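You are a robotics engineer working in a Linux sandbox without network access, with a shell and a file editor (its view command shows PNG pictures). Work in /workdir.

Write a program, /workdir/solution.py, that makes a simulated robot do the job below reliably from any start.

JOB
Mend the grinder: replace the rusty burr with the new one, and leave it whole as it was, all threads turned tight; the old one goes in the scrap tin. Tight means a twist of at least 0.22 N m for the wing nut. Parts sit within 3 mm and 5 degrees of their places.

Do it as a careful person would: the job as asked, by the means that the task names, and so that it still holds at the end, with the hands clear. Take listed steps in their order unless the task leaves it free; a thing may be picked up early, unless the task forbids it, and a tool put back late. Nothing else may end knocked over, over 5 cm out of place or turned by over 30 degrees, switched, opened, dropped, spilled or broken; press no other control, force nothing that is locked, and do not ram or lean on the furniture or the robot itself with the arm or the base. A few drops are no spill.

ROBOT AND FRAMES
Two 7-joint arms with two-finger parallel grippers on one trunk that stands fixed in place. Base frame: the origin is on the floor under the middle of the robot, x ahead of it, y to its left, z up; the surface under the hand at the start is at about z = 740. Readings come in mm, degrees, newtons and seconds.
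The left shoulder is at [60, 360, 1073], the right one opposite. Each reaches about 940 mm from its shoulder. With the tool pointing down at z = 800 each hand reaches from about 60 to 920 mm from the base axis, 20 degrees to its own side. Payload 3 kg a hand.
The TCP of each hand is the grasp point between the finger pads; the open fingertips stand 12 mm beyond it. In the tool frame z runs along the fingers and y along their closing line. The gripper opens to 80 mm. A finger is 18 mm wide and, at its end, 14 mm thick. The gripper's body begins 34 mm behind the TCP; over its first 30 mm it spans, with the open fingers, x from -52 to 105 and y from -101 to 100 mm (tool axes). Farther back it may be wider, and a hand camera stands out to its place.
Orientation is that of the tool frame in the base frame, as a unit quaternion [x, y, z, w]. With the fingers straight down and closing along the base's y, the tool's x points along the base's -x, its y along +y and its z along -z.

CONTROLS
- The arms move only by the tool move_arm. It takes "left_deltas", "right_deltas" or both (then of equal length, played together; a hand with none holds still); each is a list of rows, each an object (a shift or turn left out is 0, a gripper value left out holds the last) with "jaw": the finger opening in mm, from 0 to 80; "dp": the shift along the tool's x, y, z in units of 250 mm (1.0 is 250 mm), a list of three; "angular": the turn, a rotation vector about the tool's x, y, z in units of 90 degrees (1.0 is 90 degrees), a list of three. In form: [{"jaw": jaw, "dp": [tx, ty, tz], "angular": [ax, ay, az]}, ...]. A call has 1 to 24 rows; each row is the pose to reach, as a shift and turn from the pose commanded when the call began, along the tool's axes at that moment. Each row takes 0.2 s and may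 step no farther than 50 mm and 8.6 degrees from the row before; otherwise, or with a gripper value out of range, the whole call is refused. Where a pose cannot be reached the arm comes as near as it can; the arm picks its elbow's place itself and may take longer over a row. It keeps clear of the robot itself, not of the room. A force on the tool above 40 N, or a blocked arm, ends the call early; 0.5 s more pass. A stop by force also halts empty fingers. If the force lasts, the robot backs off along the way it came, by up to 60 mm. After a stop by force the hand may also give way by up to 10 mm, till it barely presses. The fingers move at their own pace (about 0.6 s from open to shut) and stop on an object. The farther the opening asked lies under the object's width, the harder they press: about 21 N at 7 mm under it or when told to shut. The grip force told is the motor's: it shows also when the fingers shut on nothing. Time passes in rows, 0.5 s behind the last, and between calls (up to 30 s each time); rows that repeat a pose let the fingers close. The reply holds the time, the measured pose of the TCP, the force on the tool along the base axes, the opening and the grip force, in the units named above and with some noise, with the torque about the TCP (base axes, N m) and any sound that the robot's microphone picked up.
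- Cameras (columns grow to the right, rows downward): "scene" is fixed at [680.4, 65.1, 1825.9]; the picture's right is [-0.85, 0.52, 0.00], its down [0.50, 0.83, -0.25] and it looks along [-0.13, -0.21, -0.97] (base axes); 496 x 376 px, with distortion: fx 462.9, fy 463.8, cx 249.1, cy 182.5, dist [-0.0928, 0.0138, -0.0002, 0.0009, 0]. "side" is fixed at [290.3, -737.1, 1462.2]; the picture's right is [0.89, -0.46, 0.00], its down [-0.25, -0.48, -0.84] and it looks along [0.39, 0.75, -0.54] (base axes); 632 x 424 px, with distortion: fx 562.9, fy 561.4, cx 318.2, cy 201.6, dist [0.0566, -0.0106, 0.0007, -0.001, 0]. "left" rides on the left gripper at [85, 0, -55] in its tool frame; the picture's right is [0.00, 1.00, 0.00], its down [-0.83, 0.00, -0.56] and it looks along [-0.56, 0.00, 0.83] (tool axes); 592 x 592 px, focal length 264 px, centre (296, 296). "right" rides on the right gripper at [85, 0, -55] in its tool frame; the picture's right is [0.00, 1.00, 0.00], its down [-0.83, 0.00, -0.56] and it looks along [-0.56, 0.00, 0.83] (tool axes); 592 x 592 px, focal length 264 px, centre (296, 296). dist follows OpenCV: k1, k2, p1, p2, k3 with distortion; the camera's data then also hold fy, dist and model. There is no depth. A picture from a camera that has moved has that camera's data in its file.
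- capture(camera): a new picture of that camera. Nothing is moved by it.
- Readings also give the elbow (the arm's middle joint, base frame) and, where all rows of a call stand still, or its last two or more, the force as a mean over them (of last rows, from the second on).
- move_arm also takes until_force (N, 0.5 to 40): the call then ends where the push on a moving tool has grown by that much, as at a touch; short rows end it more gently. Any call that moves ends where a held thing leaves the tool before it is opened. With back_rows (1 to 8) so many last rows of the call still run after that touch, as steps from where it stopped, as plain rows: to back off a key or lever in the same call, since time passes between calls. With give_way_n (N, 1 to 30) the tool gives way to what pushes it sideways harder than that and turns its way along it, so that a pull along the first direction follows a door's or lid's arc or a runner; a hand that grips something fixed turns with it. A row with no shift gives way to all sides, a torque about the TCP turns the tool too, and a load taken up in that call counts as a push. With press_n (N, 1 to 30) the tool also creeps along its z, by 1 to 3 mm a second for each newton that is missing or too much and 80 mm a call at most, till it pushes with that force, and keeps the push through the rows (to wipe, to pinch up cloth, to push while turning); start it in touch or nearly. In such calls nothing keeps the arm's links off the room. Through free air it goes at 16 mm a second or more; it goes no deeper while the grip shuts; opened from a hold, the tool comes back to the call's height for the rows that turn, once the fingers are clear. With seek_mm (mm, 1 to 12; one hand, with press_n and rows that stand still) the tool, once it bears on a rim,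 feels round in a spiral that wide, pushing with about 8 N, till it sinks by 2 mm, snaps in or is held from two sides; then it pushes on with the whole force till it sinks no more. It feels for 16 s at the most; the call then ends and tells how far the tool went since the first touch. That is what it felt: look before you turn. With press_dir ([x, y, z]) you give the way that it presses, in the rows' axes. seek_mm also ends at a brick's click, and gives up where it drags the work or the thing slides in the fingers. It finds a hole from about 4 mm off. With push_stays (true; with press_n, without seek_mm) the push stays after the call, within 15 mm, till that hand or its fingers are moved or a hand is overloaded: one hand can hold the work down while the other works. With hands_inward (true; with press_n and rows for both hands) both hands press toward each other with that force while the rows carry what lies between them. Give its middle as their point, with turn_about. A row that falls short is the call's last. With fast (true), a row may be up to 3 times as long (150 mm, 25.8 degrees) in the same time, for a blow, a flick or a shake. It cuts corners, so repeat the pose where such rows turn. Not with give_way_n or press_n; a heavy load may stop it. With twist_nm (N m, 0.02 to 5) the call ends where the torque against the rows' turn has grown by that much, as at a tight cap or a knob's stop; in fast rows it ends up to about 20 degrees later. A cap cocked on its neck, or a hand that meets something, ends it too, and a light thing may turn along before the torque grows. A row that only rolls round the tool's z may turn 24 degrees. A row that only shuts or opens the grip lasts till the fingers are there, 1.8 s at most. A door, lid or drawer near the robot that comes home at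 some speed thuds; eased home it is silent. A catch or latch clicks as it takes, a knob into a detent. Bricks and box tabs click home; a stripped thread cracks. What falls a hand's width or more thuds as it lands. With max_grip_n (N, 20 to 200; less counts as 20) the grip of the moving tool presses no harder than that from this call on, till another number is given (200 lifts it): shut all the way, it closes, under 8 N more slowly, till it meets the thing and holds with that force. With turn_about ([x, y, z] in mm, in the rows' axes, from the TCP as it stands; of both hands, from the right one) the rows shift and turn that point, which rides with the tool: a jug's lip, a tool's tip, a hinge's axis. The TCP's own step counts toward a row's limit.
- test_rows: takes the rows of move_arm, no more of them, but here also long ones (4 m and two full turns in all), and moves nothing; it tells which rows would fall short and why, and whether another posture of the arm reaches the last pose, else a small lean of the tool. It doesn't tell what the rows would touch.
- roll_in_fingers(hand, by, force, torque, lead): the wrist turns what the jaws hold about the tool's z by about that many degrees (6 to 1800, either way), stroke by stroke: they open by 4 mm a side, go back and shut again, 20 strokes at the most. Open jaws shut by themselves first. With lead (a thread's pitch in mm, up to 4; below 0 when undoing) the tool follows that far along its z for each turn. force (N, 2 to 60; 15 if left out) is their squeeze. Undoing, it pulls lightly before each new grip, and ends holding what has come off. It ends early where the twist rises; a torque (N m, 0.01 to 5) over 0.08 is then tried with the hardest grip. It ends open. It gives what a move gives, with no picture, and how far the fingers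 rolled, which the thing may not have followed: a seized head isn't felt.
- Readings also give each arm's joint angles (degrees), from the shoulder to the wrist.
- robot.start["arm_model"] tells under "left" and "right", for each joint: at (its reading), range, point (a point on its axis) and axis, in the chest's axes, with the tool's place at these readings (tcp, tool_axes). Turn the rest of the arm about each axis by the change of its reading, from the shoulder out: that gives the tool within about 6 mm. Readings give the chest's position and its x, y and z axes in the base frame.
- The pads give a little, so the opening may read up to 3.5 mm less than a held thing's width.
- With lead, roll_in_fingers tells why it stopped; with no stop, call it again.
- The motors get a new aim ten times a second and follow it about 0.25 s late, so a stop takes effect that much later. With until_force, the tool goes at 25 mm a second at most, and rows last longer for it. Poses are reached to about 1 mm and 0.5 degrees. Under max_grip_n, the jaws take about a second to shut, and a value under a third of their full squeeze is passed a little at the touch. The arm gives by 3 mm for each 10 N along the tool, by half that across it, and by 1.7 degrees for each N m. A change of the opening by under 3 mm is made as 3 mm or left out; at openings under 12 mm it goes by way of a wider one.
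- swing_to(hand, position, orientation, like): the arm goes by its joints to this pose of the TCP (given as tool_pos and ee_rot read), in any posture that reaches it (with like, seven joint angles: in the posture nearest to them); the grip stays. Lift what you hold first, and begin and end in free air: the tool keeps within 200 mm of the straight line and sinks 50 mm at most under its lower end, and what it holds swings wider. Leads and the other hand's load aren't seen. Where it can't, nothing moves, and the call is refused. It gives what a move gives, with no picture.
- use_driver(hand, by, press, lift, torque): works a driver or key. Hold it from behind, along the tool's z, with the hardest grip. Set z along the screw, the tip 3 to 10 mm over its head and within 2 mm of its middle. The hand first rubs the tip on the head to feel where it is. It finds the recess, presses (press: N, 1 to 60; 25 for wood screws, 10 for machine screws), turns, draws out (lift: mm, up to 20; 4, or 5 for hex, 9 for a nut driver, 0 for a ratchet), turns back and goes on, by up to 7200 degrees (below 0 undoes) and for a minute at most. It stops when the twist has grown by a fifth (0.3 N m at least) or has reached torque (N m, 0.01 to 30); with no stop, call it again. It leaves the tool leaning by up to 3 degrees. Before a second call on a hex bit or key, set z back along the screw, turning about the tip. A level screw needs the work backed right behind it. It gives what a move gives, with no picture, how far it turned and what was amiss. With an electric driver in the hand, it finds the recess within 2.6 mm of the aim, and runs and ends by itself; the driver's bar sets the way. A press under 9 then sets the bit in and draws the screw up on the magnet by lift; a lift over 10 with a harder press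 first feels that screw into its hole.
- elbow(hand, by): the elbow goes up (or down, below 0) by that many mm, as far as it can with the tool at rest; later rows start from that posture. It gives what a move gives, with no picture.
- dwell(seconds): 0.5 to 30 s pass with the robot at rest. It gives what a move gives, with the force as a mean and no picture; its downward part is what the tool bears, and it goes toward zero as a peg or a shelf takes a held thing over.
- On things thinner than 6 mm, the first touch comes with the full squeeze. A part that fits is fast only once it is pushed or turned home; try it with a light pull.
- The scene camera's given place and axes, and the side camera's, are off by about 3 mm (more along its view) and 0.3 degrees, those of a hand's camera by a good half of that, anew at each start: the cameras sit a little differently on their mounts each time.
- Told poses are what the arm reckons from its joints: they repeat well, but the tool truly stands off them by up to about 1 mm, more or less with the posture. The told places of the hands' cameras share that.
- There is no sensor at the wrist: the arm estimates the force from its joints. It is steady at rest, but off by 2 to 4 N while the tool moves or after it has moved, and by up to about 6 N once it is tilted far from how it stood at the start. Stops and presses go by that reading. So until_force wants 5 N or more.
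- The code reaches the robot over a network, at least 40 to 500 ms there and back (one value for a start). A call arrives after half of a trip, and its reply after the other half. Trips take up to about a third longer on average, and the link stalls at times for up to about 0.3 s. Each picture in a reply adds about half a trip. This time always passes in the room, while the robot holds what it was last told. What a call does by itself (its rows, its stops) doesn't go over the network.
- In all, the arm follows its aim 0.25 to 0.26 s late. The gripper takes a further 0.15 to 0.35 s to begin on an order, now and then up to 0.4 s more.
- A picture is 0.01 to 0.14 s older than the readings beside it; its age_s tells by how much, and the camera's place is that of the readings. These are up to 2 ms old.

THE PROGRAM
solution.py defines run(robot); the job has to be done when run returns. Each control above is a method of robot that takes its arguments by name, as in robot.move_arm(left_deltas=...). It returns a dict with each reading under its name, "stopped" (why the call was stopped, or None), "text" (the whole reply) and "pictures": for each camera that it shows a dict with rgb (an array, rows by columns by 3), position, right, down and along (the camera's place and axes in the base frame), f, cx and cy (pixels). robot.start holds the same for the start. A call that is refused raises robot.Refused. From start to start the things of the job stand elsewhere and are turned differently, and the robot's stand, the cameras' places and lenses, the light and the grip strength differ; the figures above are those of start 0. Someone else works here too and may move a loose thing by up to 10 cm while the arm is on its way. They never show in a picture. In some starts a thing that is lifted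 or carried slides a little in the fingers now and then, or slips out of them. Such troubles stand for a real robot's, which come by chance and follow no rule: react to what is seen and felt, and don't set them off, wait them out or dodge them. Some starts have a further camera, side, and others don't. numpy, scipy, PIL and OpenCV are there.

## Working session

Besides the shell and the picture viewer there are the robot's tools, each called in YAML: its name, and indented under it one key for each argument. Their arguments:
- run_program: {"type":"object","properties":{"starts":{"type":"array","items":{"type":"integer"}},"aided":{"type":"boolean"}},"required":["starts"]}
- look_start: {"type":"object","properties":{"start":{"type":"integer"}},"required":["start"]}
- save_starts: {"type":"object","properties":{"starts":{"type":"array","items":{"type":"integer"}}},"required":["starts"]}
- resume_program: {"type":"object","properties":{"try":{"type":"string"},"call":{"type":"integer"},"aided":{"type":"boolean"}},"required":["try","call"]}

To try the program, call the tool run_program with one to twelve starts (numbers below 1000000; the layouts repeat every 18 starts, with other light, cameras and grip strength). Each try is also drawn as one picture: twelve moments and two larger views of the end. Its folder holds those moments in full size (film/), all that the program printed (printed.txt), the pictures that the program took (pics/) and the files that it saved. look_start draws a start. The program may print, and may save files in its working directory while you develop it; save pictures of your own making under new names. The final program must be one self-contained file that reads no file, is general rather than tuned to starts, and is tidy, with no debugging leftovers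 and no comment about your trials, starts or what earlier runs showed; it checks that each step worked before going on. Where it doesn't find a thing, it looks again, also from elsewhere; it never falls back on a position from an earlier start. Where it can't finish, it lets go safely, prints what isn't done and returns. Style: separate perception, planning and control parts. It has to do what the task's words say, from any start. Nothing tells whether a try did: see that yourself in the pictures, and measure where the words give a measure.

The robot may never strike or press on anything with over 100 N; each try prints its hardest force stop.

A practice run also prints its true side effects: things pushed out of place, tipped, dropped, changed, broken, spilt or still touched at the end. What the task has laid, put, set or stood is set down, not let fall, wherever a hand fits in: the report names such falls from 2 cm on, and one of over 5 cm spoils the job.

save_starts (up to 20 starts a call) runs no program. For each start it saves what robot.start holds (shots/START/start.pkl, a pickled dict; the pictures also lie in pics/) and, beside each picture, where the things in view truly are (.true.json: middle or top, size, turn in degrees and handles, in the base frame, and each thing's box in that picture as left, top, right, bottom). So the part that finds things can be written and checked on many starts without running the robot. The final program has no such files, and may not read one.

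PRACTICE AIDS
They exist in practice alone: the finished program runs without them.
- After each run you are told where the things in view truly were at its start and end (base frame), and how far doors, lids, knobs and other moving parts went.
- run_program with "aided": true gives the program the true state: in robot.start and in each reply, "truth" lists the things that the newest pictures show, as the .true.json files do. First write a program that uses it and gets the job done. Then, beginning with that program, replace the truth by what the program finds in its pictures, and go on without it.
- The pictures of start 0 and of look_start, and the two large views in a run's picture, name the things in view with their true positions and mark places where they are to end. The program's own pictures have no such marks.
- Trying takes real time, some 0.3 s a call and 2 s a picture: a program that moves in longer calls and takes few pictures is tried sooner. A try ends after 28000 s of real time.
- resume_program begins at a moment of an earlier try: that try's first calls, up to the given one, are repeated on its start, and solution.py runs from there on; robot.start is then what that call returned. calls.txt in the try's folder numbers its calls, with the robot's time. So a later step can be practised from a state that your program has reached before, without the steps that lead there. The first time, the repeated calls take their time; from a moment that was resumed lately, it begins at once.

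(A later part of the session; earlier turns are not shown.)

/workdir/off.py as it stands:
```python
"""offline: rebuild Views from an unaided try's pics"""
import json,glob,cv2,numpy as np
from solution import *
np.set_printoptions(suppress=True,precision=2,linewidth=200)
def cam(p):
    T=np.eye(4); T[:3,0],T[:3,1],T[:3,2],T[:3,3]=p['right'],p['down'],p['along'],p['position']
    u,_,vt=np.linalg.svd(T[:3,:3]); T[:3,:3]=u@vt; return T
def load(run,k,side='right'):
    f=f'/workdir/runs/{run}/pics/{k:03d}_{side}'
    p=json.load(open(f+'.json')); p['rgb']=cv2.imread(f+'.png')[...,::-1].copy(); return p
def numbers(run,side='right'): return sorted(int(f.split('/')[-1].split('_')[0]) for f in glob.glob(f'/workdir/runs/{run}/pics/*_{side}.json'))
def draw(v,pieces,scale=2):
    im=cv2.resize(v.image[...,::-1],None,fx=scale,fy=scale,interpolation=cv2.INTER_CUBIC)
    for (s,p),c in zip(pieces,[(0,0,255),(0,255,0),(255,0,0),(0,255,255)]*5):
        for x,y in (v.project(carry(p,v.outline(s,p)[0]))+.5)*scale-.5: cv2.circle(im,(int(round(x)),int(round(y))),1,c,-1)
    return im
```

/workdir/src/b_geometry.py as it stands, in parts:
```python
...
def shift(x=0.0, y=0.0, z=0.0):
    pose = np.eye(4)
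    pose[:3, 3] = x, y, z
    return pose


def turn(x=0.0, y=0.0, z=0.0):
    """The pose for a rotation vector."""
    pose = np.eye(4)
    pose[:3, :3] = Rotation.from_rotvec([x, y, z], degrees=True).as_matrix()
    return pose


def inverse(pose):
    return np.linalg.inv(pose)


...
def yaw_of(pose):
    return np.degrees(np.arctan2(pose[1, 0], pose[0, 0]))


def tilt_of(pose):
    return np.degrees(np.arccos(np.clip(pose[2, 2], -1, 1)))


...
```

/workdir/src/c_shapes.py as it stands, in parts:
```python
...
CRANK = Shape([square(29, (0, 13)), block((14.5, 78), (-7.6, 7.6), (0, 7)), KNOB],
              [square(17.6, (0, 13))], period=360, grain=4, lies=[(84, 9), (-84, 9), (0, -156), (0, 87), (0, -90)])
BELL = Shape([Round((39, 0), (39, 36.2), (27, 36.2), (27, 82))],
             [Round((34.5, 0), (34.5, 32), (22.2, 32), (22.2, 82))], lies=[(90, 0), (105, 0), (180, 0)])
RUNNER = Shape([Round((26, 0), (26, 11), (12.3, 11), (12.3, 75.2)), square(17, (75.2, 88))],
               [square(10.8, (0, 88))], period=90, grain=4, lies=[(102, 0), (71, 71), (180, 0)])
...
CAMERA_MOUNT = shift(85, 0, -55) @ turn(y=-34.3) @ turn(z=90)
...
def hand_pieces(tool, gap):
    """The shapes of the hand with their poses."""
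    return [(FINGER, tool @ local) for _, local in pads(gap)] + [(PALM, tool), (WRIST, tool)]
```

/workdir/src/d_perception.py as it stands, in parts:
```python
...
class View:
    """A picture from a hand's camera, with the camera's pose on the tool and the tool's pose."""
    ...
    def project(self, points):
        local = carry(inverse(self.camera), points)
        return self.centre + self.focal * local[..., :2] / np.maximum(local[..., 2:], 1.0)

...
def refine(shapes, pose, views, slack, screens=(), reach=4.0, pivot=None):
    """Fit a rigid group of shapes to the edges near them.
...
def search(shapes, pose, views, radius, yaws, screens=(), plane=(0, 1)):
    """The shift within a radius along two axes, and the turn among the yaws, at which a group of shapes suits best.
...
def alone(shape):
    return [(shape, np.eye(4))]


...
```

```bash
cd /workdir; cat src/d_*.py; cat p136.py; cat runs/048_start158/pics/150_right.json 2>/dev/null | head -c 900; ls runs/048_start158/pics | tail -5
```

```text
# ======================================================================================
# Perception: pictures, and fitting the shapes to the edges in them
# ======================================================================================

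class View:
    """A picture from a hand's camera, with the camera's pose on the tool and the tool's pose."""

    def __init__(self, picture, mount, tool=np.eye(4), screens=()):
        self.picture, self.image, self.focal = picture, picture['rgb'], picture['f']
        self.mount, self.tool, self.camera = mount, tool, tool @ mount
        self.centre = np.array([picture['cx'], picture['cy']]) - 0.5
        self.screens = list(screens)    # (shape, pose) of what stands in the way, such as the hand
        self.eye, self.size = self.camera[:3, 3], np.array(self.image.shape[1::-1])

    def from_tool(self):
        """The same view in the tool's frame, with only the fingers and the palm in the way."""
        hand = [(shape, inverse(self.tool) @ pose) for shape, pose in self.screens[:3]]
        return View(self.picture, self.mount, screens=hand)

    def project(self, points):
        local = carry(inverse(self.camera), points)
        return self.centre + self.focal * local[..., :2] / np.maximum(local[..., 2:], 1.0)

    def at_height(self, pixels, height):
        """Where the rays through the pixels meet a level plane."""
        rays = np.c_[(pixels - self.centre) / self.focal, np.ones(len(pixels))] @ self.camera[:3, :3].T
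        return self.eye + rays * ((height - self.eye[2]) / np.minimum(rays[:, 2:], -1e-3))

    def shows(self, points, screens=()):
        """Which of the points are in the picture and not behind one of the screens."""
        pixels = self.project(points)
        shown = ((pixels > 4) & (pixels < self.size - 5)).all(1)
        for shape, pose in [*screens, *self.screens]:
            back = inverse(pose)
            shown[shown] = ~shape.hides(carry(back, points[shown]), carry(back, self.eye))
        return shown

    def outline(self, shape, pose, screens=(), pixels_apart=3.0):
        """The shape's edges that show, as points and directions in the shape's own frame."""
        eye = carry(inverse(pose), self.eye)
        spacing = pixels_apart * np.linalg.norm(eye - shape.middle) / self.focal
        points, directions = shape.edges(eye, max(spacing, shape.radius / 40))
        shown = self.shows(carry(pose, points), [(shape, pose), *screens])
        return points[shown], directions[shown]

    def normals(self, points, directions):
        """The pixels of edge points and the directions across the edge there."""
        pixels = self.project(points)
        along = unit(self.project(points + 0.1 * directions) - pixels)
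        return pixels, along[:, ::-1] * [1, -1]

    @cached_property
    def tones(self):
        lab = cv2.cvtColor(self.image.astype(np.float32) / 255, cv2.COLOR_RGB2Lab)
        return cv2.GaussianBlur(lab, (0, 0), 0.6)

    def steps(self, pixels, normals, reach):
        """Colour steps across each edge point within reach: their offsets and their weights (0 to 1)."""
        offsets = np.arange(-reach - 1.5, reach + 1.6, 0.5)
        across = pixels[:, None] + offsets[:, None] * normals[:, None]
        along = normals[:, None, ::-1] * [1, -1]
        profile = sum(cv2.remap(self.tones, (across + side * along).astype(np.float32), None, cv2.INTER_CUBIC,
                                borderMode=cv2.BORDER_REPLICATE) for side in (-1.5, 0, 1.5)) / 3
        slope = np.linalg.norm(profile[:, 2:] - profile[:, :-2], axis=2)
        before, here, after = slope[:, :-2], slope[:, 1:-1], slope[:, 2:]
        peak = (here > before) & (here >= after)
        fine = 0.25 * (after - before) / np.where(peak, 2 * here - before - after, np.inf)
        return offsets[2:-2] + fine, peak * here ** 2 / (here ** 2 + 2.0 ** 2)

    @cached_property
    def edge_maps(self):
        """For eight directions, how much of an edge crosses each pixel (0 to 1, or a little below 0)."""
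        tones = cv2.GaussianBlur(self.tones, (0, 0), 0.6)
        dx, dy = (cv2.Sobel(tones, cv2.CV_32F, *order, scale=1 / 8) for order in ((1, 0), (0, 1)))
        xx, xy, yy = (dx * dx).sum(2), (dx * dy).sum(2), (dy * dy).sum(2)
        angles = np.arange(8) * np.pi / 4
        return np.array([((xx - yy) * np.cos(a) + 2 * xy * np.sin(a)) / (xx + yy + 1.2 ** 2) for a in angles])

    @cached_property
    def colours(self):
        """Masks of the colours that tell the things apart, judged against the table, which fills most of the view."""
        red, green, blue = np.moveaxis(np.log(cv2.GaussianBlur(self.image, (0, 0), 1.0) + 6.0), 2, 0)
        redder, bluer, lighter = (tone - np.median(tone[:len(tone) * 3 // 5])
                                  for tone in (red - green, blue - green, green))
        rough = np.abs(self.edge_maps[:2]).max(0) > 0.5
        table = (np.abs(redder) < 0.09) & (np.abs(bluer) < 0.16) & ~rough
        blue, red = (redder < -0.3) & (bluer > 0.65) & (lighter < -0.3), (redder > 0.6) & (bluer > 0.25)
        return {'table': table, 'blue': blue, 'red': red, 'other': ~(table | red | blue),
                'paper': (np.abs(redder) < 0.14) & (bluer > 0.22) & (lighter > -0.15)}

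    def only(self, colour):
        """The view with nothing in it but the filled patches of one colour."""
        outlines = cv2.findContours(self.colours[colour].astype(np.uint8), cv2.RETR_EXTERNAL, cv2.CHAIN_APPROX_NONE)[0]
        image = cv2.drawContours(np.zeros(self.image.shape, np.uint8), outlines, -1, (255, 255, 255), cv2.FILLED)
        return View({**self.picture, 'rgb': cv2.GaussianBlur(image, (0, 0), 1.5)}, self.mount, self.tool, self.screens)

    def covered(self, pieces):
        """The mask of the pixels on which the given shapes lie."""
        mask = np.zeros(self.image.shape[:2], np.uint8)
        for shape, pose in pieces:
            for solid in shape.solids:
                points = carry(pose, solid.corners)
                points = points[carry(inverse(self.camera), points)[:, 2] > 5]
                if len(points):
                    cv2.fillConvexPoly(mask, cv2.convexHull(self.project(points).round().astype(np.int32)), 1)
        return cv2.dilate(mask, np.ones((7, 7), np.uint8)) > 0

    def sample(self, mask, points):
        """The values of a mask where a grid of points is seen; 0 outside the picture."""
        return cv2.remap(mask.astype(np.float32), self.project(points).astype(np.float32), None, cv2.INTER_LINEAR)

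    def ripple(self, pose, radii):
        """How much the lightness wavers along circles about a pose's z axis, as it does over radial grooves."""
        angles = np.radians(np.arange(0, 360, 2))
        points = carry(pose, [np.c_[radius * np.cos(angles), radius * np.sin(angles), 0 * angles] for radius in radii])
        lightness = self.sample(self.tones[..., 0], points)
        wavering = np.abs(lightness - np.roll(lightness, 3, axis=1))
        return np.median(wavering.ravel()[self.shows(points.reshape(-1, 3))]) / np.median(lightness)


def moved(pose, change, pivot):
    """The pose after a shift and a turn (six numbers, base axes) about a point."""
    return shift(*(pivot + change[:3])) @ turn(*change[3:]) @ shift(*-pivot) @ pose


def refine(shapes, pose, views, slack, screens=(), reach=4.0, pivot=None):
    """Fit a rigid group of shapes to the edges near them.

    shapes: (shape, its pose in the group); slack: how far the group may be off, as six numbers
    (shift and turn in base axes) or as a 6 x 6 matrix whose columns are such changes.
    Returns the pose and the share of the edges that the pictures bear out.
    """
    slack = np.diag(slack) if np.ndim(slack) == 1 else slack
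    pivot = pose[:3, 3].copy() if pivot is None else pivot
    start, amounts, support = pose, np.zeros(6), 0.0
    for width in np.geomspace(reach, 1.2, 3):
        group = [(shape, pose @ local) for shape, local in shapes]
        found = []
        for view, (index, (shape, local)) in itertools.product(views, enumerate(shapes)):
            others = [*group[:index], *group[index + 1:], *screens]
            points, directions = view.outline(shape, pose @ local, others)
            if len(points):
                pixels, normals = view.normals(carry(pose @ local, points), directions @ (pose @ local)[:3, :3].T)
                found.append((view, carry(local, points), pixels, normals, *view.steps(pixels, normals, 2 * width)))
        if sum(len(entry[1]) for entry in found) < 12:
            return start, 0.0
        for spread in np.geomspace(width, width / 2, 4):
            nudged = [moved(start, slack @ (amounts + 1e-3 * axis), pivot) for axis in np.eye(6)]
            normal, gradient, hits = np.eye(6), -amounts, []
            for view, points, pixels, normals, offsets, weights in found:
                now, *then = (((view.project(carry(p, points)) - pixels) * normals).sum(1) for p in [pose, *nudged])
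                jacobian = (np.transpose(then) - now[:, None]) / 1e-3
                misses = offsets - now[:, None]
                likely = weights * np.exp(-0.5 * (misses / spread) ** 2)
                trust = likely / (likely.sum(1, keepdims=True) + 0.3) / (2.0 * spread) ** 2
                normal = normal + jacobian.T @ (jacobian * trust.sum(1, keepdims=True))
                gradient = gradient + jacobian.T @ (trust * misses).sum(1)
                hits.append(likely.max(1))
            amounts = amounts + np.linalg.solve(normal, gradient)
            pose = moved(start, slack @ amounts, pivot)
            support = np.concatenate(hits).mean()
    return pose, support


def edge_scores(group, views, offsets, screens=()):
    """For each of the shifts, how well the outlines of a group of placed shapes lie on edges (0 to 1)."""
    total, count = np.zeros(len(offsets)), 20
    for view, (index, (shape, pose)) in itertools.product(views, enumerate(group)):
        points, directions = view.outline(shape, pose, [*group[:index], *group[index + 1:], *screens], 5.0)
        points = carry(pose, points)
        normals = view.normals(points, directions @ pose[:3, :3].T)[1]
        bins = np.round(np.arctan2(normals[:, 1], normals[:, 0]) * 8 / np.pi).astype(int) % 8
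        pixels = np.clip(view.project(points + offsets[:, None]).round().astype(int), 0, view.size - 1)
        total += view.edge_maps[bins, pixels[..., 1], pixels[..., 0]].sum(1)
        count += len(points)
    return total / count


def search(shapes, pose, views, radius, yaws, screens=(), plane=(0, 1)):
    """The shift within a radius along two axes, and the turn among the yaws, at which a group of shapes suits best.

    Returns the score (0 to 1) and the pose.
    """
    pivot = carry(pose @ shapes[0][1], shapes[0][0].middle)
    step = 1.5 * min(np.linalg.norm(view.eye - pivot) / view.focal for view in views)
    line = np.arange(-np.ceil(radius / step), np.ceil(radius / step) + 1) * step
    offsets = np.array([(a, b) for a in line for b in line if np.hypot(a, b) <= radius + step]) @ np.eye(3)[list(plane)]
    best = (-1.0, pose)
    for yaw in yaws:
        turned = moved(pose, np.array([0, 0, 0, 0, 0, yaw]), pivot)
        scores = edge_scores([(shape, turned @ local) for shape, local in shapes], views, offsets, screens)
        if scores.max() > best[0]:
            best = (scores.max(), shift(*offsets[scores.argmax()]) @ turned)
    return best


def alone(shape):
    return [(shape, np.eye(4))]


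def calibrate(picture, gap):
    """The pose of a hand's camera on the tool, from a picture of the wide open finger pads; None if they don't show."""
    views = [View(picture, CAMERA_MOUNT)]
    offsets = np.array(list(itertools.product(np.arange(-6, 6.1, 0.4), repeat=3)))
    error = shift(*offsets[edge_scores(pads(gap), views, offsets).argmax()])
    error, support = refine(pads(gap), error, views, [3, 3, 3, 0.05, 0.05, 0.15], reach=3.0)
    return inverse(error) @ CAMERA_MOUNT if support > 0.2 else None
from off import *
ims=[]
for k in (23,95,97,99,102,113,116,120,136,143,164,186):
    p=load('041_start136',k); T=cam(p); tool=T@inverse(CAMERA_MOUNT); v=View(p,CAMERA_MOUNT,tool)
    x,y=v.project(np.array([720,-190,932.]))
    im=cv2.resize(cv2.getRectSubPix(v.image[...,::-1].copy(),(170,170),(float(x),float(y))),None,fx=1.5,fy=1.5,interpolation=cv2.INTER_CUBIC)
    cv2.putText(im,str(k),(3,14),0,.5,(0,0,255),1); ims.append(im)
    print(k,tool[:3,3],'yaw %.0f'%np.degrees(np.arctan2(-tool[0,1],tool[1,1])),'lean %.1f'%(180-tilt_of(tool)))
cv2.imwrite('v/p136.png',np.vstack([np.hstack(ims[:6]),np.hstack(ims[6:])]))
657_right.png
660_right.json
660_right.png
662_right.json
662_right.png
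```

```bash
cd /workdir; for d in runs/047_start* runs/040_start* runs/039_start*; do echo "== $d $(grep AXIS $d/log.txt | tail -1 | sed 's/.*\] y/y/;s/ t0.*//') : $(grep 'FOLLOW crank' $d/log.txt | sed -E 's/.*\] y(-?[0-9.]+) t.*tyaw (-?[0-9]+).*/\1(\2)/;s/.*\] y(-?[0-9.]+) t.*/\1/' | tr '\n' ' ')"; done; grep -n -E "FOLLOW crank" runs/047_start139/log.txt
```

```text
== runs/047_start139 y-90.1 : -89.1(-90) -90.1(-90) -90.3(-90) 120.4(121) 120.3(121) 120.4(121) -92.5(-92) -91.5(-93) 
== runs/047_start140 y-89.9 : -90.0(-90) -89.9(-90) -90.0(-90) 59.7(60) 59.9(60) 60.1(60) -91.5(-91) -90.7(-92) 
== runs/047_start141 y-89.9 : -89.6(-90) -89.9(-90) -90.0(-90) 45.2(45) 45.5(45) 45.3(45) -89.9(-90) -90.4(-91) 
== runs/047_start142 y-89.8 : -89.9(-90) -89.8(-90) -89.8(-90) 105.0(105) 104.7(105) 104.9(105) -89.7(-90) -90.8(-91) 
== runs/047_start143 y-90.0 : -90.2(-90) -90.0(-90) -89.9(-90) 150.2(150) 150.3(150) 150.3(150) -90.3(-90) -90.6(-91) 
== runs/047_start144 y-89.9 : -89.9(-90) -89.9(-90) -89.9(-90) 114.9(115) 114.6(115) -95.0(-95) -95.2(-95) -95.4(-95) -89.7(-90) -90.8(-91) 
== runs/047_start145 y-89.8 : -89.9(-90) -89.8(-90) -89.8(-90) 29.9(30) 30.1(30) 30.1(30) -92.8(-93) -93.1(-93) 
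== runs/047_start146 y-89.8 : -89.7(-90) -89.8(-90) -89.8(-90) 45.5(45) 45.7(45) 45.6(45) -90.8(-91) -90.0(-91) 
== runs/047_start147 y-90.0 : -89.8(-90) -90.0(-90) -90.0(-90) 149.7(150) 149.7(150) 149.7(150) -90.5(-90) -90.7(-91) 
== runs/047_start148 y-89.8 : -90.0(-90) -89.8(-90) -89.6(-90) 105.0(105) 105.1(105) 105.1(105) -90.1(-90) -90.3(-90) 
== runs/047_start149 y-89.8 : -89.2(-90) -89.8(-90) -89.7(-90) 45.2(45) 45.4(45) 45.3(45) -90.3(-90) -90.8(-91) 
== runs/047_start150 y-89.9 : -90.1(-90) -89.9(-90) -89.9(-90) 30.1(30) 30.2(30) 30.2(30) -89.9(-90) -90.5(-91) 
== runs/040_start115 y-89.9 : -89.9(-90) -89.9(-90) -90.0(-90) 119.8(120) 119.9(120) 119.9(120) -89.8(-90) -90.3(-91) 
== runs/040_start116 y-89.8 : -89.8(-90) -89.8(-90) -89.8(-90) 104.7(105) 104.7(105) 104.7(105) -90.7(-91) -90.9(-91) 
== runs/040_start117 y-89.9 : -89.9(-90) -89.9(-90) -89.9(-90) 104.9(105) 104.8(105) 104.8(105) -90.4(-91) -91.2(-91) 
== runs/040_start118 y-90.0 : -90.3(-90) -90.0(-90) -89.9(-90) 44.9(45) 45.1(45) 45.0(45) -90.8(-91) -90.0(-91) 
== runs/040_start119 y-89.9 : -90.6(-90) -89.9(-90) -89.9(-90) 104.9(105) 104.8(105) 104.8(105) -90.3(-90) -91.5(-91) 
== runs/040_start120 y-90.2 : -90.6(-90) -90.2(-90) -90.2(-90) 90.0(90) 90.0(90) 90.0(90) -7.9(-8) -8.2(-8) -130.0(-130) -129.6(-130) -129.7(-130) -90.2(-90) -90.7(-91) 
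== runs/040_start121 y-89.9 : -90.1(-90) -89.9(-90) -89.9(-90) 90.3(90) 89.9(90) 90.0(90) -90.2(-90) -91.1(-91) 
== runs/040_start122 y-90.1 : -90.4(-90) -90.1(-90) -90.0(-90) 60.2(60) 60.3(60) 60.1(60) 59.4(59) 59.3(59) -90.6(-91) -90.9(-91) 
== runs/040_start123 y-90.2 : -90.1(-90) -90.2(-90) -89.9(-90) 45.0(45) 45.3(45) 45.0(45) -90.4(-90) -91.2(-91) 
== runs/040_start124 y-90.0 : -90.0(-90) -90.0(-90) -89.9(-90) 121.7(122) 121.7(122) 119.9(120) 120.0(120) 120.1(120) -89.8(-90) -89.9(-90) 
== runs/040_start125 y-89.9 : -89.9(-90) -89.9(-90) -89.8(-90) 150.0(150) 149.9(150) 149.9(150) -90.1(-90) -91.1(-91) 
== runs/040_start126 y-90.1 : -90.4(-90) -90.1(-90) -90.1(-90) 149.8(150) 149.8(150) 149.8(150) -90.2(-90) -90.4(-90) 
== runs/039_start100 y-90.0 : -90.1(-90) -90.0(-90) -90.2(-90) 30.7(31) 30.9(31) 30.8(31) -90.4(-90) -91.1(-91) 
== runs/039_start105 y-89.8 : -90.0(-90) -89.8(-90) -90.1(-90) 104.9(105) 105.1(105) 105.1(105) -90.1(-90) -88.9(-90) 
== runs/039_start106 y-89.9 : -90.4(-90) -89.9(-90) -89.9(-90) 120.5(120) 120.4(120) 120.4(120) -90.0(-90) -91.2(-91) 
== runs/039_start107 y-90.1 : -90.4(-90) -90.1(-90) -90.1(-90) 149.8(150) 149.8(150) 150.0(150) -89.5(-89) -90.0(-90) 
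== runs/039_start108 y-90.1 : -90.6(-90) -90.1(-90) -90.0(-90) 150.0(150) 149.9(150) 149.9(150) -90.3(-90) -90.8(-91) 
== runs/039_start109 y-90.0 : -89.9(-90) -90.0(-90) -90.1(-90) 149.7(150) 149.8(150) 149.7(150) -90.1(-90) -90.3(-90) 
== runs/039_start110 y-89.9 : -89.4(-90) -89.9(-90) -89.9(-90) 119.9(120) 119.9(120) 120.0(120) -90.1(-90) -90.2(-90) 
== runs/039_start111 y-90.0 : -89.9(-90) -90.0(-90) -90.0(-90) 45.2(45) 45.2(45) 45.2(45) -90.1(-90) -90.3(-90) 
== runs/039_start112 y-89.9 : -89.5(-90) -89.9(-90) -89.8(-90) 105.1(105) 105.5(105) 105.5(105) -90.2(-90) -90.7(-91) 
== runs/039_start113 y-90.0 : -90.4(-90) -90.0(-90) -90.1(-90) 44.4(45) 44.6(45) 44.5(45) -90.7(-91) -91.0(-91) 
== runs/039_start114 y-90.1 : -90.1(-90) -90.1(-90) -90.1(-90) 30.8(30) 30.7(30) -13.3(-13) -13.4(-13) -13.4(-13) -90.6(-91) -91.6(-91) 
== runs/039_start98 y-89.9 : -89.8(-90) -89.9(-90) -89.9(-90) 119.6(120) 119.6(120) 119.7(120) -90.2(-90) -90.4(-90) 
10:c7 11s   FOLLOW crank True 0.75 [771.3 -41.7 891.7] y-89.1 t0.0 err [ 1.8 -1.4  0.2] tyaw -90 ttilt 1
22:c14 40s   FOLLOW crank True 0.63 [770.6 -39.8 892.7] y-90.1 t0.0 err [0.5 0.4 1.2] tyaw -90 ttilt 1
128:c111 253s   FOLLOW crank True 0.76 [769.8 -40.  892.8] y-90.3 t3.7 err [-0.3 -0.3  0.2] tyaw -90 ttilt 5
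147:c130 295s   FOLLOW crank True 0.66 [528.   -9.2 740. ] y120.4 t0.0 err [0.4 0.  0.5] tyaw 121 ttilt 0
395:c330 715s   FOLLOW crank True 0.7 [527.4  -7.3 739.2] y120.3 t0.0 err [-0.1  1.9 -0.3] tyaw 121 ttilt 0
398:c332 717s   FOLLOW crank True 0.62 [527.5  -8.3 739.4] y120.4 t0.0 err [-0.1  0.9 -0.1] tyaw 121 ttilt 0
433:c366 785s   FOLLOW crank True 0.72 [770.8 -39.8 892.4] y-92.5 t3.2 err [-0.7 -0.8 -0. ] tyaw -92 ttilt 5
587:c511 1166s   FOLLOW crank True 0.49 [771.1 -38.9 892.8] y-91.5 t2.2 err [ 1.4 -0.5  0. ] tyaw -93 ttilt 1
```

```bash
cd /workdir; cat > p158.py <<'EOF'
from off import *
import sys
run='048_start158'
axis=shift(670,-140,740)@turn(z=-90)
ks=numbers(run)
for k in ks:
    p=load(run,k); T=cam(p); tool=T@inverse(CAMERA_MOUNT); v=View(p,CAMERA_MOUNT,tool)
    near=np.linalg.norm(tool[:2,3]-axis[:2,3])
    if near>60: continue
    v.screens=hand_pieces(tool,60)[:3]
    pose=axis@shift(z=152)
    pose=search(alone(CRANK),pose,[v],4,range(-12,13,1),[])[1]
    pose,s=refine(alone(CRANK),pose,[v],[1.5,1.5,1,2,2,4],[],reach=3.0)
    rp=axis@shift(z=77)
    rp=search(alone(RUNNER),rp,[v],4,range(-45,46,2),[(BELL,axis@shift(z=60))])[1]
    rp,rs=refine(alone(RUNNER),rp,[v],[1.5,1.5,1,1,1,4],[(BELL,axis@shift(z=60))],reach=3.0)
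    print(k,tool[:3,3].round(),'yaw %.0f'%np.degrees(np.arctan2(-tool[0,1],tool[1,1])),'crank %.2f y%.1f t%.1f'%(s,yaw_of(pose),tilt_of(pose)),'| runner %.2f y%.1f'%(rs,yaw_of(rp)))
EOF
python3 p158.py
```

```text
12 [ 672. -138.  963.] yaw -60 crank 0.59 y-90.2 t0.5 | runner 0.33 y-53.9
16 [ 672. -138.  963.] yaw 30 crank 0.56 y-89.5 t1.7 | runner 0.36 y-68.6
19 [ 672. -138.  962.] yaw 120 crank 0.59 y-90.3 t1.3 | runner 0.33 y-97.6
24 [ 671. -139.  965.] yaw 0 crank 0.58 y-89.9 t1.3 | runner 0.25 y-85.8
106 [ 671. -139.  948.] yaw 90 crank 0.35 y-90.6 t1.0 | runner 0.31 y-90.9
128 [ 671. -139.  935.] yaw -90 crank 0.68 y-90.1 t3.2 | runner 0.35 y-88.4
157 [ 671. -139.  903.] yaw 105 crank 0.31 y-78.5 t1.4 | runner 0.59 y-89.8
183 [ 671. -139.  937.] yaw 90 crank 0.28 y-89.2 t2.2 | runner 0.64 y-89.9
210 [ 672. -143.  848.] yaw 105 crank 0.29 y-80.5 t0.4 | runner 0.00 y-135.0
295 [ 696. -137.  951.] yaw 105 crank 0.23 y-78.1 t0.9 | runner 0.30 y-65.6
297 [ 648. -150.  951.] yaw 105 crank 0.31 y-93.3 t0.2 | runner 0.34 y-85.0
299 [ 672. -144.  947.] yaw 105 crank 0.44 y-77.4 t0.3 | runner 0.36 y-71.5
308 [ 672. -143.  856.] yaw 105 crank 0.27 y-83.8 t0.5 | runner 0.00 y-135.0
326 [ 697. -140. 1024.] yaw 90 crank 0.21 y-81.9 t0.6 | runner 0.27 y-96.0
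328 [ 647. -140. 1025.] yaw 90 crank 0.19 y-104.2 t1.2 | runner 0.33 y-67.7
330 [ 671. -139. 1020.] yaw 90 crank 0.23 y-87.5 t0.8 | runner 0.20 y-123.3
341 [ 671. -138.  941.] yaw 90 crank 0.21 y-91.5 t1.1 | runner 0.63 y-90.6
360 [ 696. -133. 1006.] yaw 105 crank 0.14 y-92.9 t1.3 | runner 0.52 y-90.1
362 [ 648. -145. 1007.] yaw 105 crank 0.15 y-78.8 t0.2 | runner 0.58 y-90.9
366 [ 672. -140.  885.] yaw 105 crank 0.13 y-104.0 t0.8 | runner 0.21 y-89.6
375 [ 671. -139.  909.] yaw 105 crank 0.25 y-79.9 t0.0 | runner 0.55 y-89.7
394 [ 647. -139.  949.] yaw -90 crank 0.25 y-89.6 t0.9 | runner 0.48 y-90.0
396 [ 697. -139.  949.] yaw -90 crank 0.20 y-93.9 t0.6 | runner 0.54 y-90.0
399 [ 671. -140.  927.] yaw -90 crank 0.21 y-94.4 t1.7 | runner 0.35 y-91.8
410 [ 670. -139.  942.] yaw -90 crank 0.68 y-90.2 t3.2 | runner 0.35 y-93.8
428 [ 697. -140.  948.] yaw 90 crank 0.65 y-89.9 t3.6 | runner 0.37 y-90.2
430 [ 647. -140.  948.] yaw 90 crank 0.51 y-90.6 t3.0 | runner 0.32 y-90.8
432 [ 672. -139.  944.] yaw 90 crank 0.51 y-90.4 t0.4 | runner 0.45 y-91.6
440 [ 670. -138.  953.] yaw 90 crank 0.35 y-94.8 t2.9 | runner 0.30 y-90.9
459 [ 657. -118.  957.] yaw -145 crank 0.60 y-93.8 t3.8 | runner 0.26 y-134.0
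461 [ 686. -159.  957.] yaw -145 crank 0.49 y-93.7 t4.0 | runner 0.30 y-59.8
463 [ 672. -139.  953.] yaw -145 crank 0.55 y-93.7 t4.2 | runner 0.29 y-57.3
475 [ 672. -139.  953.] yaw -146 crank 0.57 y-93.8 t4.3 | runner 0.28 y-58.5
488 [ 670. -140.  977.] yaw -85 crank 0.58 y-94.1 t2.8 | runner 0.29 y-71.5
563 [ 671. -139.  963.] yaw -60 crank 0.57 y-95.7 t0.6 | runner 0.32 y-115.4
566 [ 671. -139.  963.] yaw 30 crank 0.57 y-94.9 t1.5 | runner 0.37 y-108.9
568 [ 671. -139.  963.] yaw 120 crank 0.58 y-95.9 t1.3 | runner 0.31 y-49.7
573 [ 671. -139.  963.] yaw -60 crank 0.56 y-95.7 t0.6 | runner 0.32 y-116.0
576 [ 671. -139.  963.] yaw 30 crank 0.58 y-95.0 t1.4 | runner 0.30 y-65.4
578 [ 671. -139.  962.] yaw 120 crank 0.58 y-95.9 t1.3 | runner 0.30 y-63.6
582 [ 671. -139.  963.] yaw -60 crank 0.57 y-95.7 t0.6 | runner 0.33 y-116.6
585 [ 671. -139.  963.] yaw 30 crank 0.58 y-94.9 t1.4 | runner 0.34 y-107.3
587 [ 671. -139.  963.] yaw 120 crank 0.58 y-95.9 t1.3 | runner 0.28 y-62.3
591 [ 671. -139.  963.] yaw -60 crank 0.58 y-95.7 t0.6 | runner 0.34 y-114.6
594 [ 671. -139.  963.] yaw 30 crank 0.57 y-95.0 t1.5 | runner 0.33 y-64.5
596 [ 671. -139.  963.] yaw 120 crank 0.59 y-95.9 t1.3 | runner 0.27 y-61.5
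601 [ 671. -139.  963.] yaw -60 crank 0.55 y-95.7 t0.6 | runner 0.29 y-73.2
604 [ 671. -139.  963.] yaw 30 crank 0.60 y-94.9 t1.5 | runner 0.36 y-107.1
606 [ 671. -139.  962.] yaw 120 crank 0.59 y-95.8 t1.3 | runner 0.22 y-63.0
610 [ 671. -139.  964.] yaw -60 crank 0.55 y-95.7 t0.6 | runner 0.31 y-115.9
613 [ 671. -139.  963.] yaw 30 crank 0.57 y-94.9 t1.5 | runner 0.33 y-67.7
615 [ 671. -139.  963.] yaw 120 crank 0.57 y-95.9 t1.4 | runner 0.24 y-63.4
619 [ 671. -139.  963.] yaw -60 crank 0.57 y-95.7 t0.7 | runner 0.32 y-117.1
622 [ 671. -139.  963.] yaw 30 crank 0.59 y-94.9 t1.5 | runner 0.37 y-106.0
624 [ 671. -139.  963.] yaw 120 crank 0.60 y-95.9 t1.3 | runner 0.30 y-61.3
629 [ 671. -139.  963.] yaw -60 crank 0.58 y-95.7 t0.6 | runner 0.32 y-114.1
632 [ 671. -139.  963.] yaw 30 crank 0.59 y-94.9 t1.5 | runner 0.32 y-103.4
634 [ 671. -138.  963.] yaw 120 crank 0.58 y-95.9 t1.3 | runner 0.29 y-62.6
638 [ 671. -139.  963.] yaw -60 crank 0.58 y-95.6 t0.6 | runner 0.29 y-71.5
641 [ 671. -139.  963.] yaw 30 crank 0.60 y-94.9 t1.5 | runner 0.35 y-109.7
643 [ 671. -139.  963.] yaw 120 crank 0.58 y-95.9 t1.3 | runner 0.27 y-63.5
647 [ 671. -139.  963.] yaw -60 crank 0.57 y-95.7 t0.6 | runner 0.27 y-75.0
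650 [ 671. -139.  963.] yaw 30 crank 0.56 y-95.0 t1.4 | runner 0.32 y-67.2
652 [ 671. -139.  963.] yaw 120 crank 0.59 y-95.9 t1.3 | runner 0.26 y-60.8
657 [ 671. -139.  964.] yaw -60 crank 0.57 y-95.6 t0.6 | runner 0.30 y-114.1
660 [ 671. -139.  963.] yaw 30 crank 0.58 y-94.9 t1.5 | runner 0.31 y-104.0
662 [ 671. -139.  963.] yaw 120 crank 0.58 y-96.0 t1.3 | runner 0.26 y-60.7
```

```bash
cd /workdir; cat > p158b.py <<'EOF'
from off import *
ims=[]
for k in (410,428,430,432,440,459):
    p=load('048_start158',k); T=cam(p); tool=T@inverse(CAMERA_MOUNT); v=View(p,CAMERA_MOUNT,tool)
    x,y=v.project(np.array([670,-150,905.]))
    im=cv2.resize(cv2.getRectSubPix(v.image[...,::-1].copy(),(260,260),(float(x),float(y))),None,fx=1.6,fy=1.6,interpolation=cv2.INTER_CUBIC)
    cv2.putText(im,str(k),(3,14),0,.5,(0,0,255),1); ims.append(im)
cv2.imwrite('v/p158.png',np.vstack([np.hstack(ims[:3]),np.hstack(ims[3:])]))
EOF
python3 p158b.py; sed -n '365,400p' runs/048_start158/calls.txt | tr '\n' ';'; echo; grep -n -A22 "STEP fit the bush" runs/047_start145/log.txt | cut -c1-190 | tail -5; awk '/STEP fit the bush/{f=1} /STEP screw/{f=0} f' runs/047_start145/log.txt | tail -22 | sed 's/  */ /g' | cut -c1-190
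```

```text
365 853.1 s move_arm;366 853.4 s capture;367 855.0 s move_arm;368 856.4 s move_arm;369 857.8 s move_arm;370 862.3 s move_arm;371 863.7 s move_arm;372 865.0 s move_arm;373 866.8 s move_arm;374 870.7 s move_arm;375 873.7 s move_arm;376 877.7 s move_arm;377 877.9 s capture;378 879.6 s move_arm;379 879.9 s capture;380 882.2 s move_arm;381 882.5 s capture;382 884.2 s move_arm;383 885.6 s move_arm;384 886.9 s move_arm;385 890.1 s move_arm;386 893.8 s move_arm;387 895.6 s move_arm;388 898.1 s move_arm;389 898.4 s capture;390 900.1 s move_arm;391 903.9 s move_arm;392 904.1 s capture;393 906.3 s move_arm;394 906.6 s capture;395 909.4 s move_arm;396 910.7 s move_arm;397 914.3 s move_arm;398 915.7 s move_arm;399 917.0 s move_arm;400 918.4 s move_arm;
464-c399 1028s   SPINDLE 0.61 [0.0, 0.56, 0.26]
465-c399 1028s   HELD bush [0.67, 0.68] [-0.6 -0.1 -0. ] [-0.1 -0.8 -0.1] err [-0.2  1.   0.2] tyaw -86 ttilt 0
466-c400 1032s   fit r [ 720.  -190.   943.2] y90 l1 e [ 0.  -0.2 -0.5] gap 27.0 F [ 1.   0.5 -0.8] Tz 0.02 J-8,34,28,94,-19,57,-65   
467-c401 1032s   LOOK 68
468-c401 1032s   HELD bush [0.68, 0.69] [-0.5 -0.1 -0.1] [-0.  -0.8 -0.1] err [ 0.   1.5 -0. ] tyaw -86 ttilt 1
c393 1014s fetch.take.shut r [ 509.8 -101.1 753.4] y75 l0 e [ 0.3 -0.5 0.2] gap 27.0 F [ 1.7 -0.1 0. ] Tz 0.03 J7,34,19,129,-30,21,-23 
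c394 1018s fit.fetch.take r [ 509.9 -101.1 822.9] y75 l0 e [ 0.4 -0.5 -0.3] gap 27.0 F [ 2.1 -0.9 -1.3] Tz -0.17 J2,24,26,132,-22,28,-29 {'until_force': 14} 
c395 1022s line_up.look_from.travel r [ 509.5 -100.9 958.8] y75 l0 e [-0. -0.3 -0.3] gap 27.0 F [ 1.2 -0.8 -2.3] Tz -0.04 J-5,5,35,132,-4,44,-42 
c396 1026s line_up.look_from.travel r [ 744.9 -190.6 948.3] y90 l0 e [ 0. -0.4 0.2] gap 27.0 F [ 0. -1.3 0.1] Tz -0.01 J-6,37,26,87,-18,60,-66 
c397 1026s LOOK 66
c398 1028s fit.line_up r [ 694.7 -190.7 947.5] y90 l0 e [-0.2 -0.4 -0.5] gap 27.0 F [ 1.7 -2.7 -0.1] Tz -0.06 J-10,29,29,101,-17,54,-64 
c399 1028s LOOK 67
c399 1028s SPINDLE 0.61 [0.0, 0.56, 0.26]
c399 1028s HELD bush [0.67, 0.68] [-0.6 -0.1 -0. ] [-0.1 -0.8 -0.1] err [-0.2 1. 0.2] tyaw -86 ttilt 0
c400 1032s fit r [ 720. -190. 943.2] y90 l1 e [ 0. -0.2 -0.5] gap 27.0 F [ 1. 0.5 -0.8] Tz 0.02 J-8,34,28,94,-19,57,-65 
c401 1032s LOOK 68
c401 1032s HELD bush [0.68, 0.69] [-0.5 -0.1 -0.1] [-0. -0.8 -0.1] err [ 0. 1.5 -0. ] tyaw -86 ttilt 1
c402 1035s fit r [ 720.3 -190.2 938.9] y90 l1 e [ 0.3 -0.5 -0. ] gap 27.0 F [ 1.7 1.4 -0.6] Tz -0.02 J-8,34,28,94,-19,57,-64 
c403 1036s fit r [ 720.2 -189.1 939. ] y90 l1 e [0.5 0.2 0.1] gap 27.0 F [ 1.2 0.6 -0.2] Tz 0.05 J-8,34,28,94,-19,57,-64 
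c404 1038s fit r [ 720.4 -190. 938.8] y90 l1 e [ 1. -0.1 -0.1] gap 27.0 F [ 1.3 -0.1 -1.4] Tz -0.03 J-8,34,28,94,-19,57,-64 
c405 1039s fit r [ 719. -189.3 938.6] y90 l1 e [-0. 0.3 -0.4] gap 27.0 F [ 1.6 -0.4 -0.7] Tz -0.03 J-8,34,28,94,-19,57,-64 
c406 1043s fit r [ 719.3 -189.6 928.8] y90 l1 e [ 0.3 0. -0.2] gap 27.0 F [ 0.1 0.6 -0.1] Tz -0.07 J-8,35,27,94,-20,56,-64 {'until_force': 6.0} 
c407 1047s fit.lower_to r [ 719.3 -189.4 918.3] y90 l1 e [0.3 0.2 4.1] gap 27.0 F [ 0.2 -1.6 1.7] Tz 0.03 J-8,36,27,94,-20,55,-64 {'until_force': 8} row 16 FORCE; the commanded pose now lies
c408 1049s fit.release r [ 719.4 -189.4 918.3] y90 l1 e [0.4 0.2 0. ] gap 45.0 F [ 0.2 -1.4 1. ] Tz 0.04 J-8,36,27,94,-20,55,-64 
c409 1052s fit.release r [ 719.6 -189.5 953.1] y90 l1 e [ 0.6 0.1 -0.2] gap 45.0 F [ 1.1 -0.9 0.2] Tz -0.13 J-8,33,28,93,-18,58,-65 {'until_force': 15} 
c410 1052s LOOK 69
c410 1052s FOLLOW bush True 0.6 [ 719.9 -189.3 905.7] y90.4 t4.3 err [-0.1 1.5 -0.3] tyaw -86 ttilt 5
```

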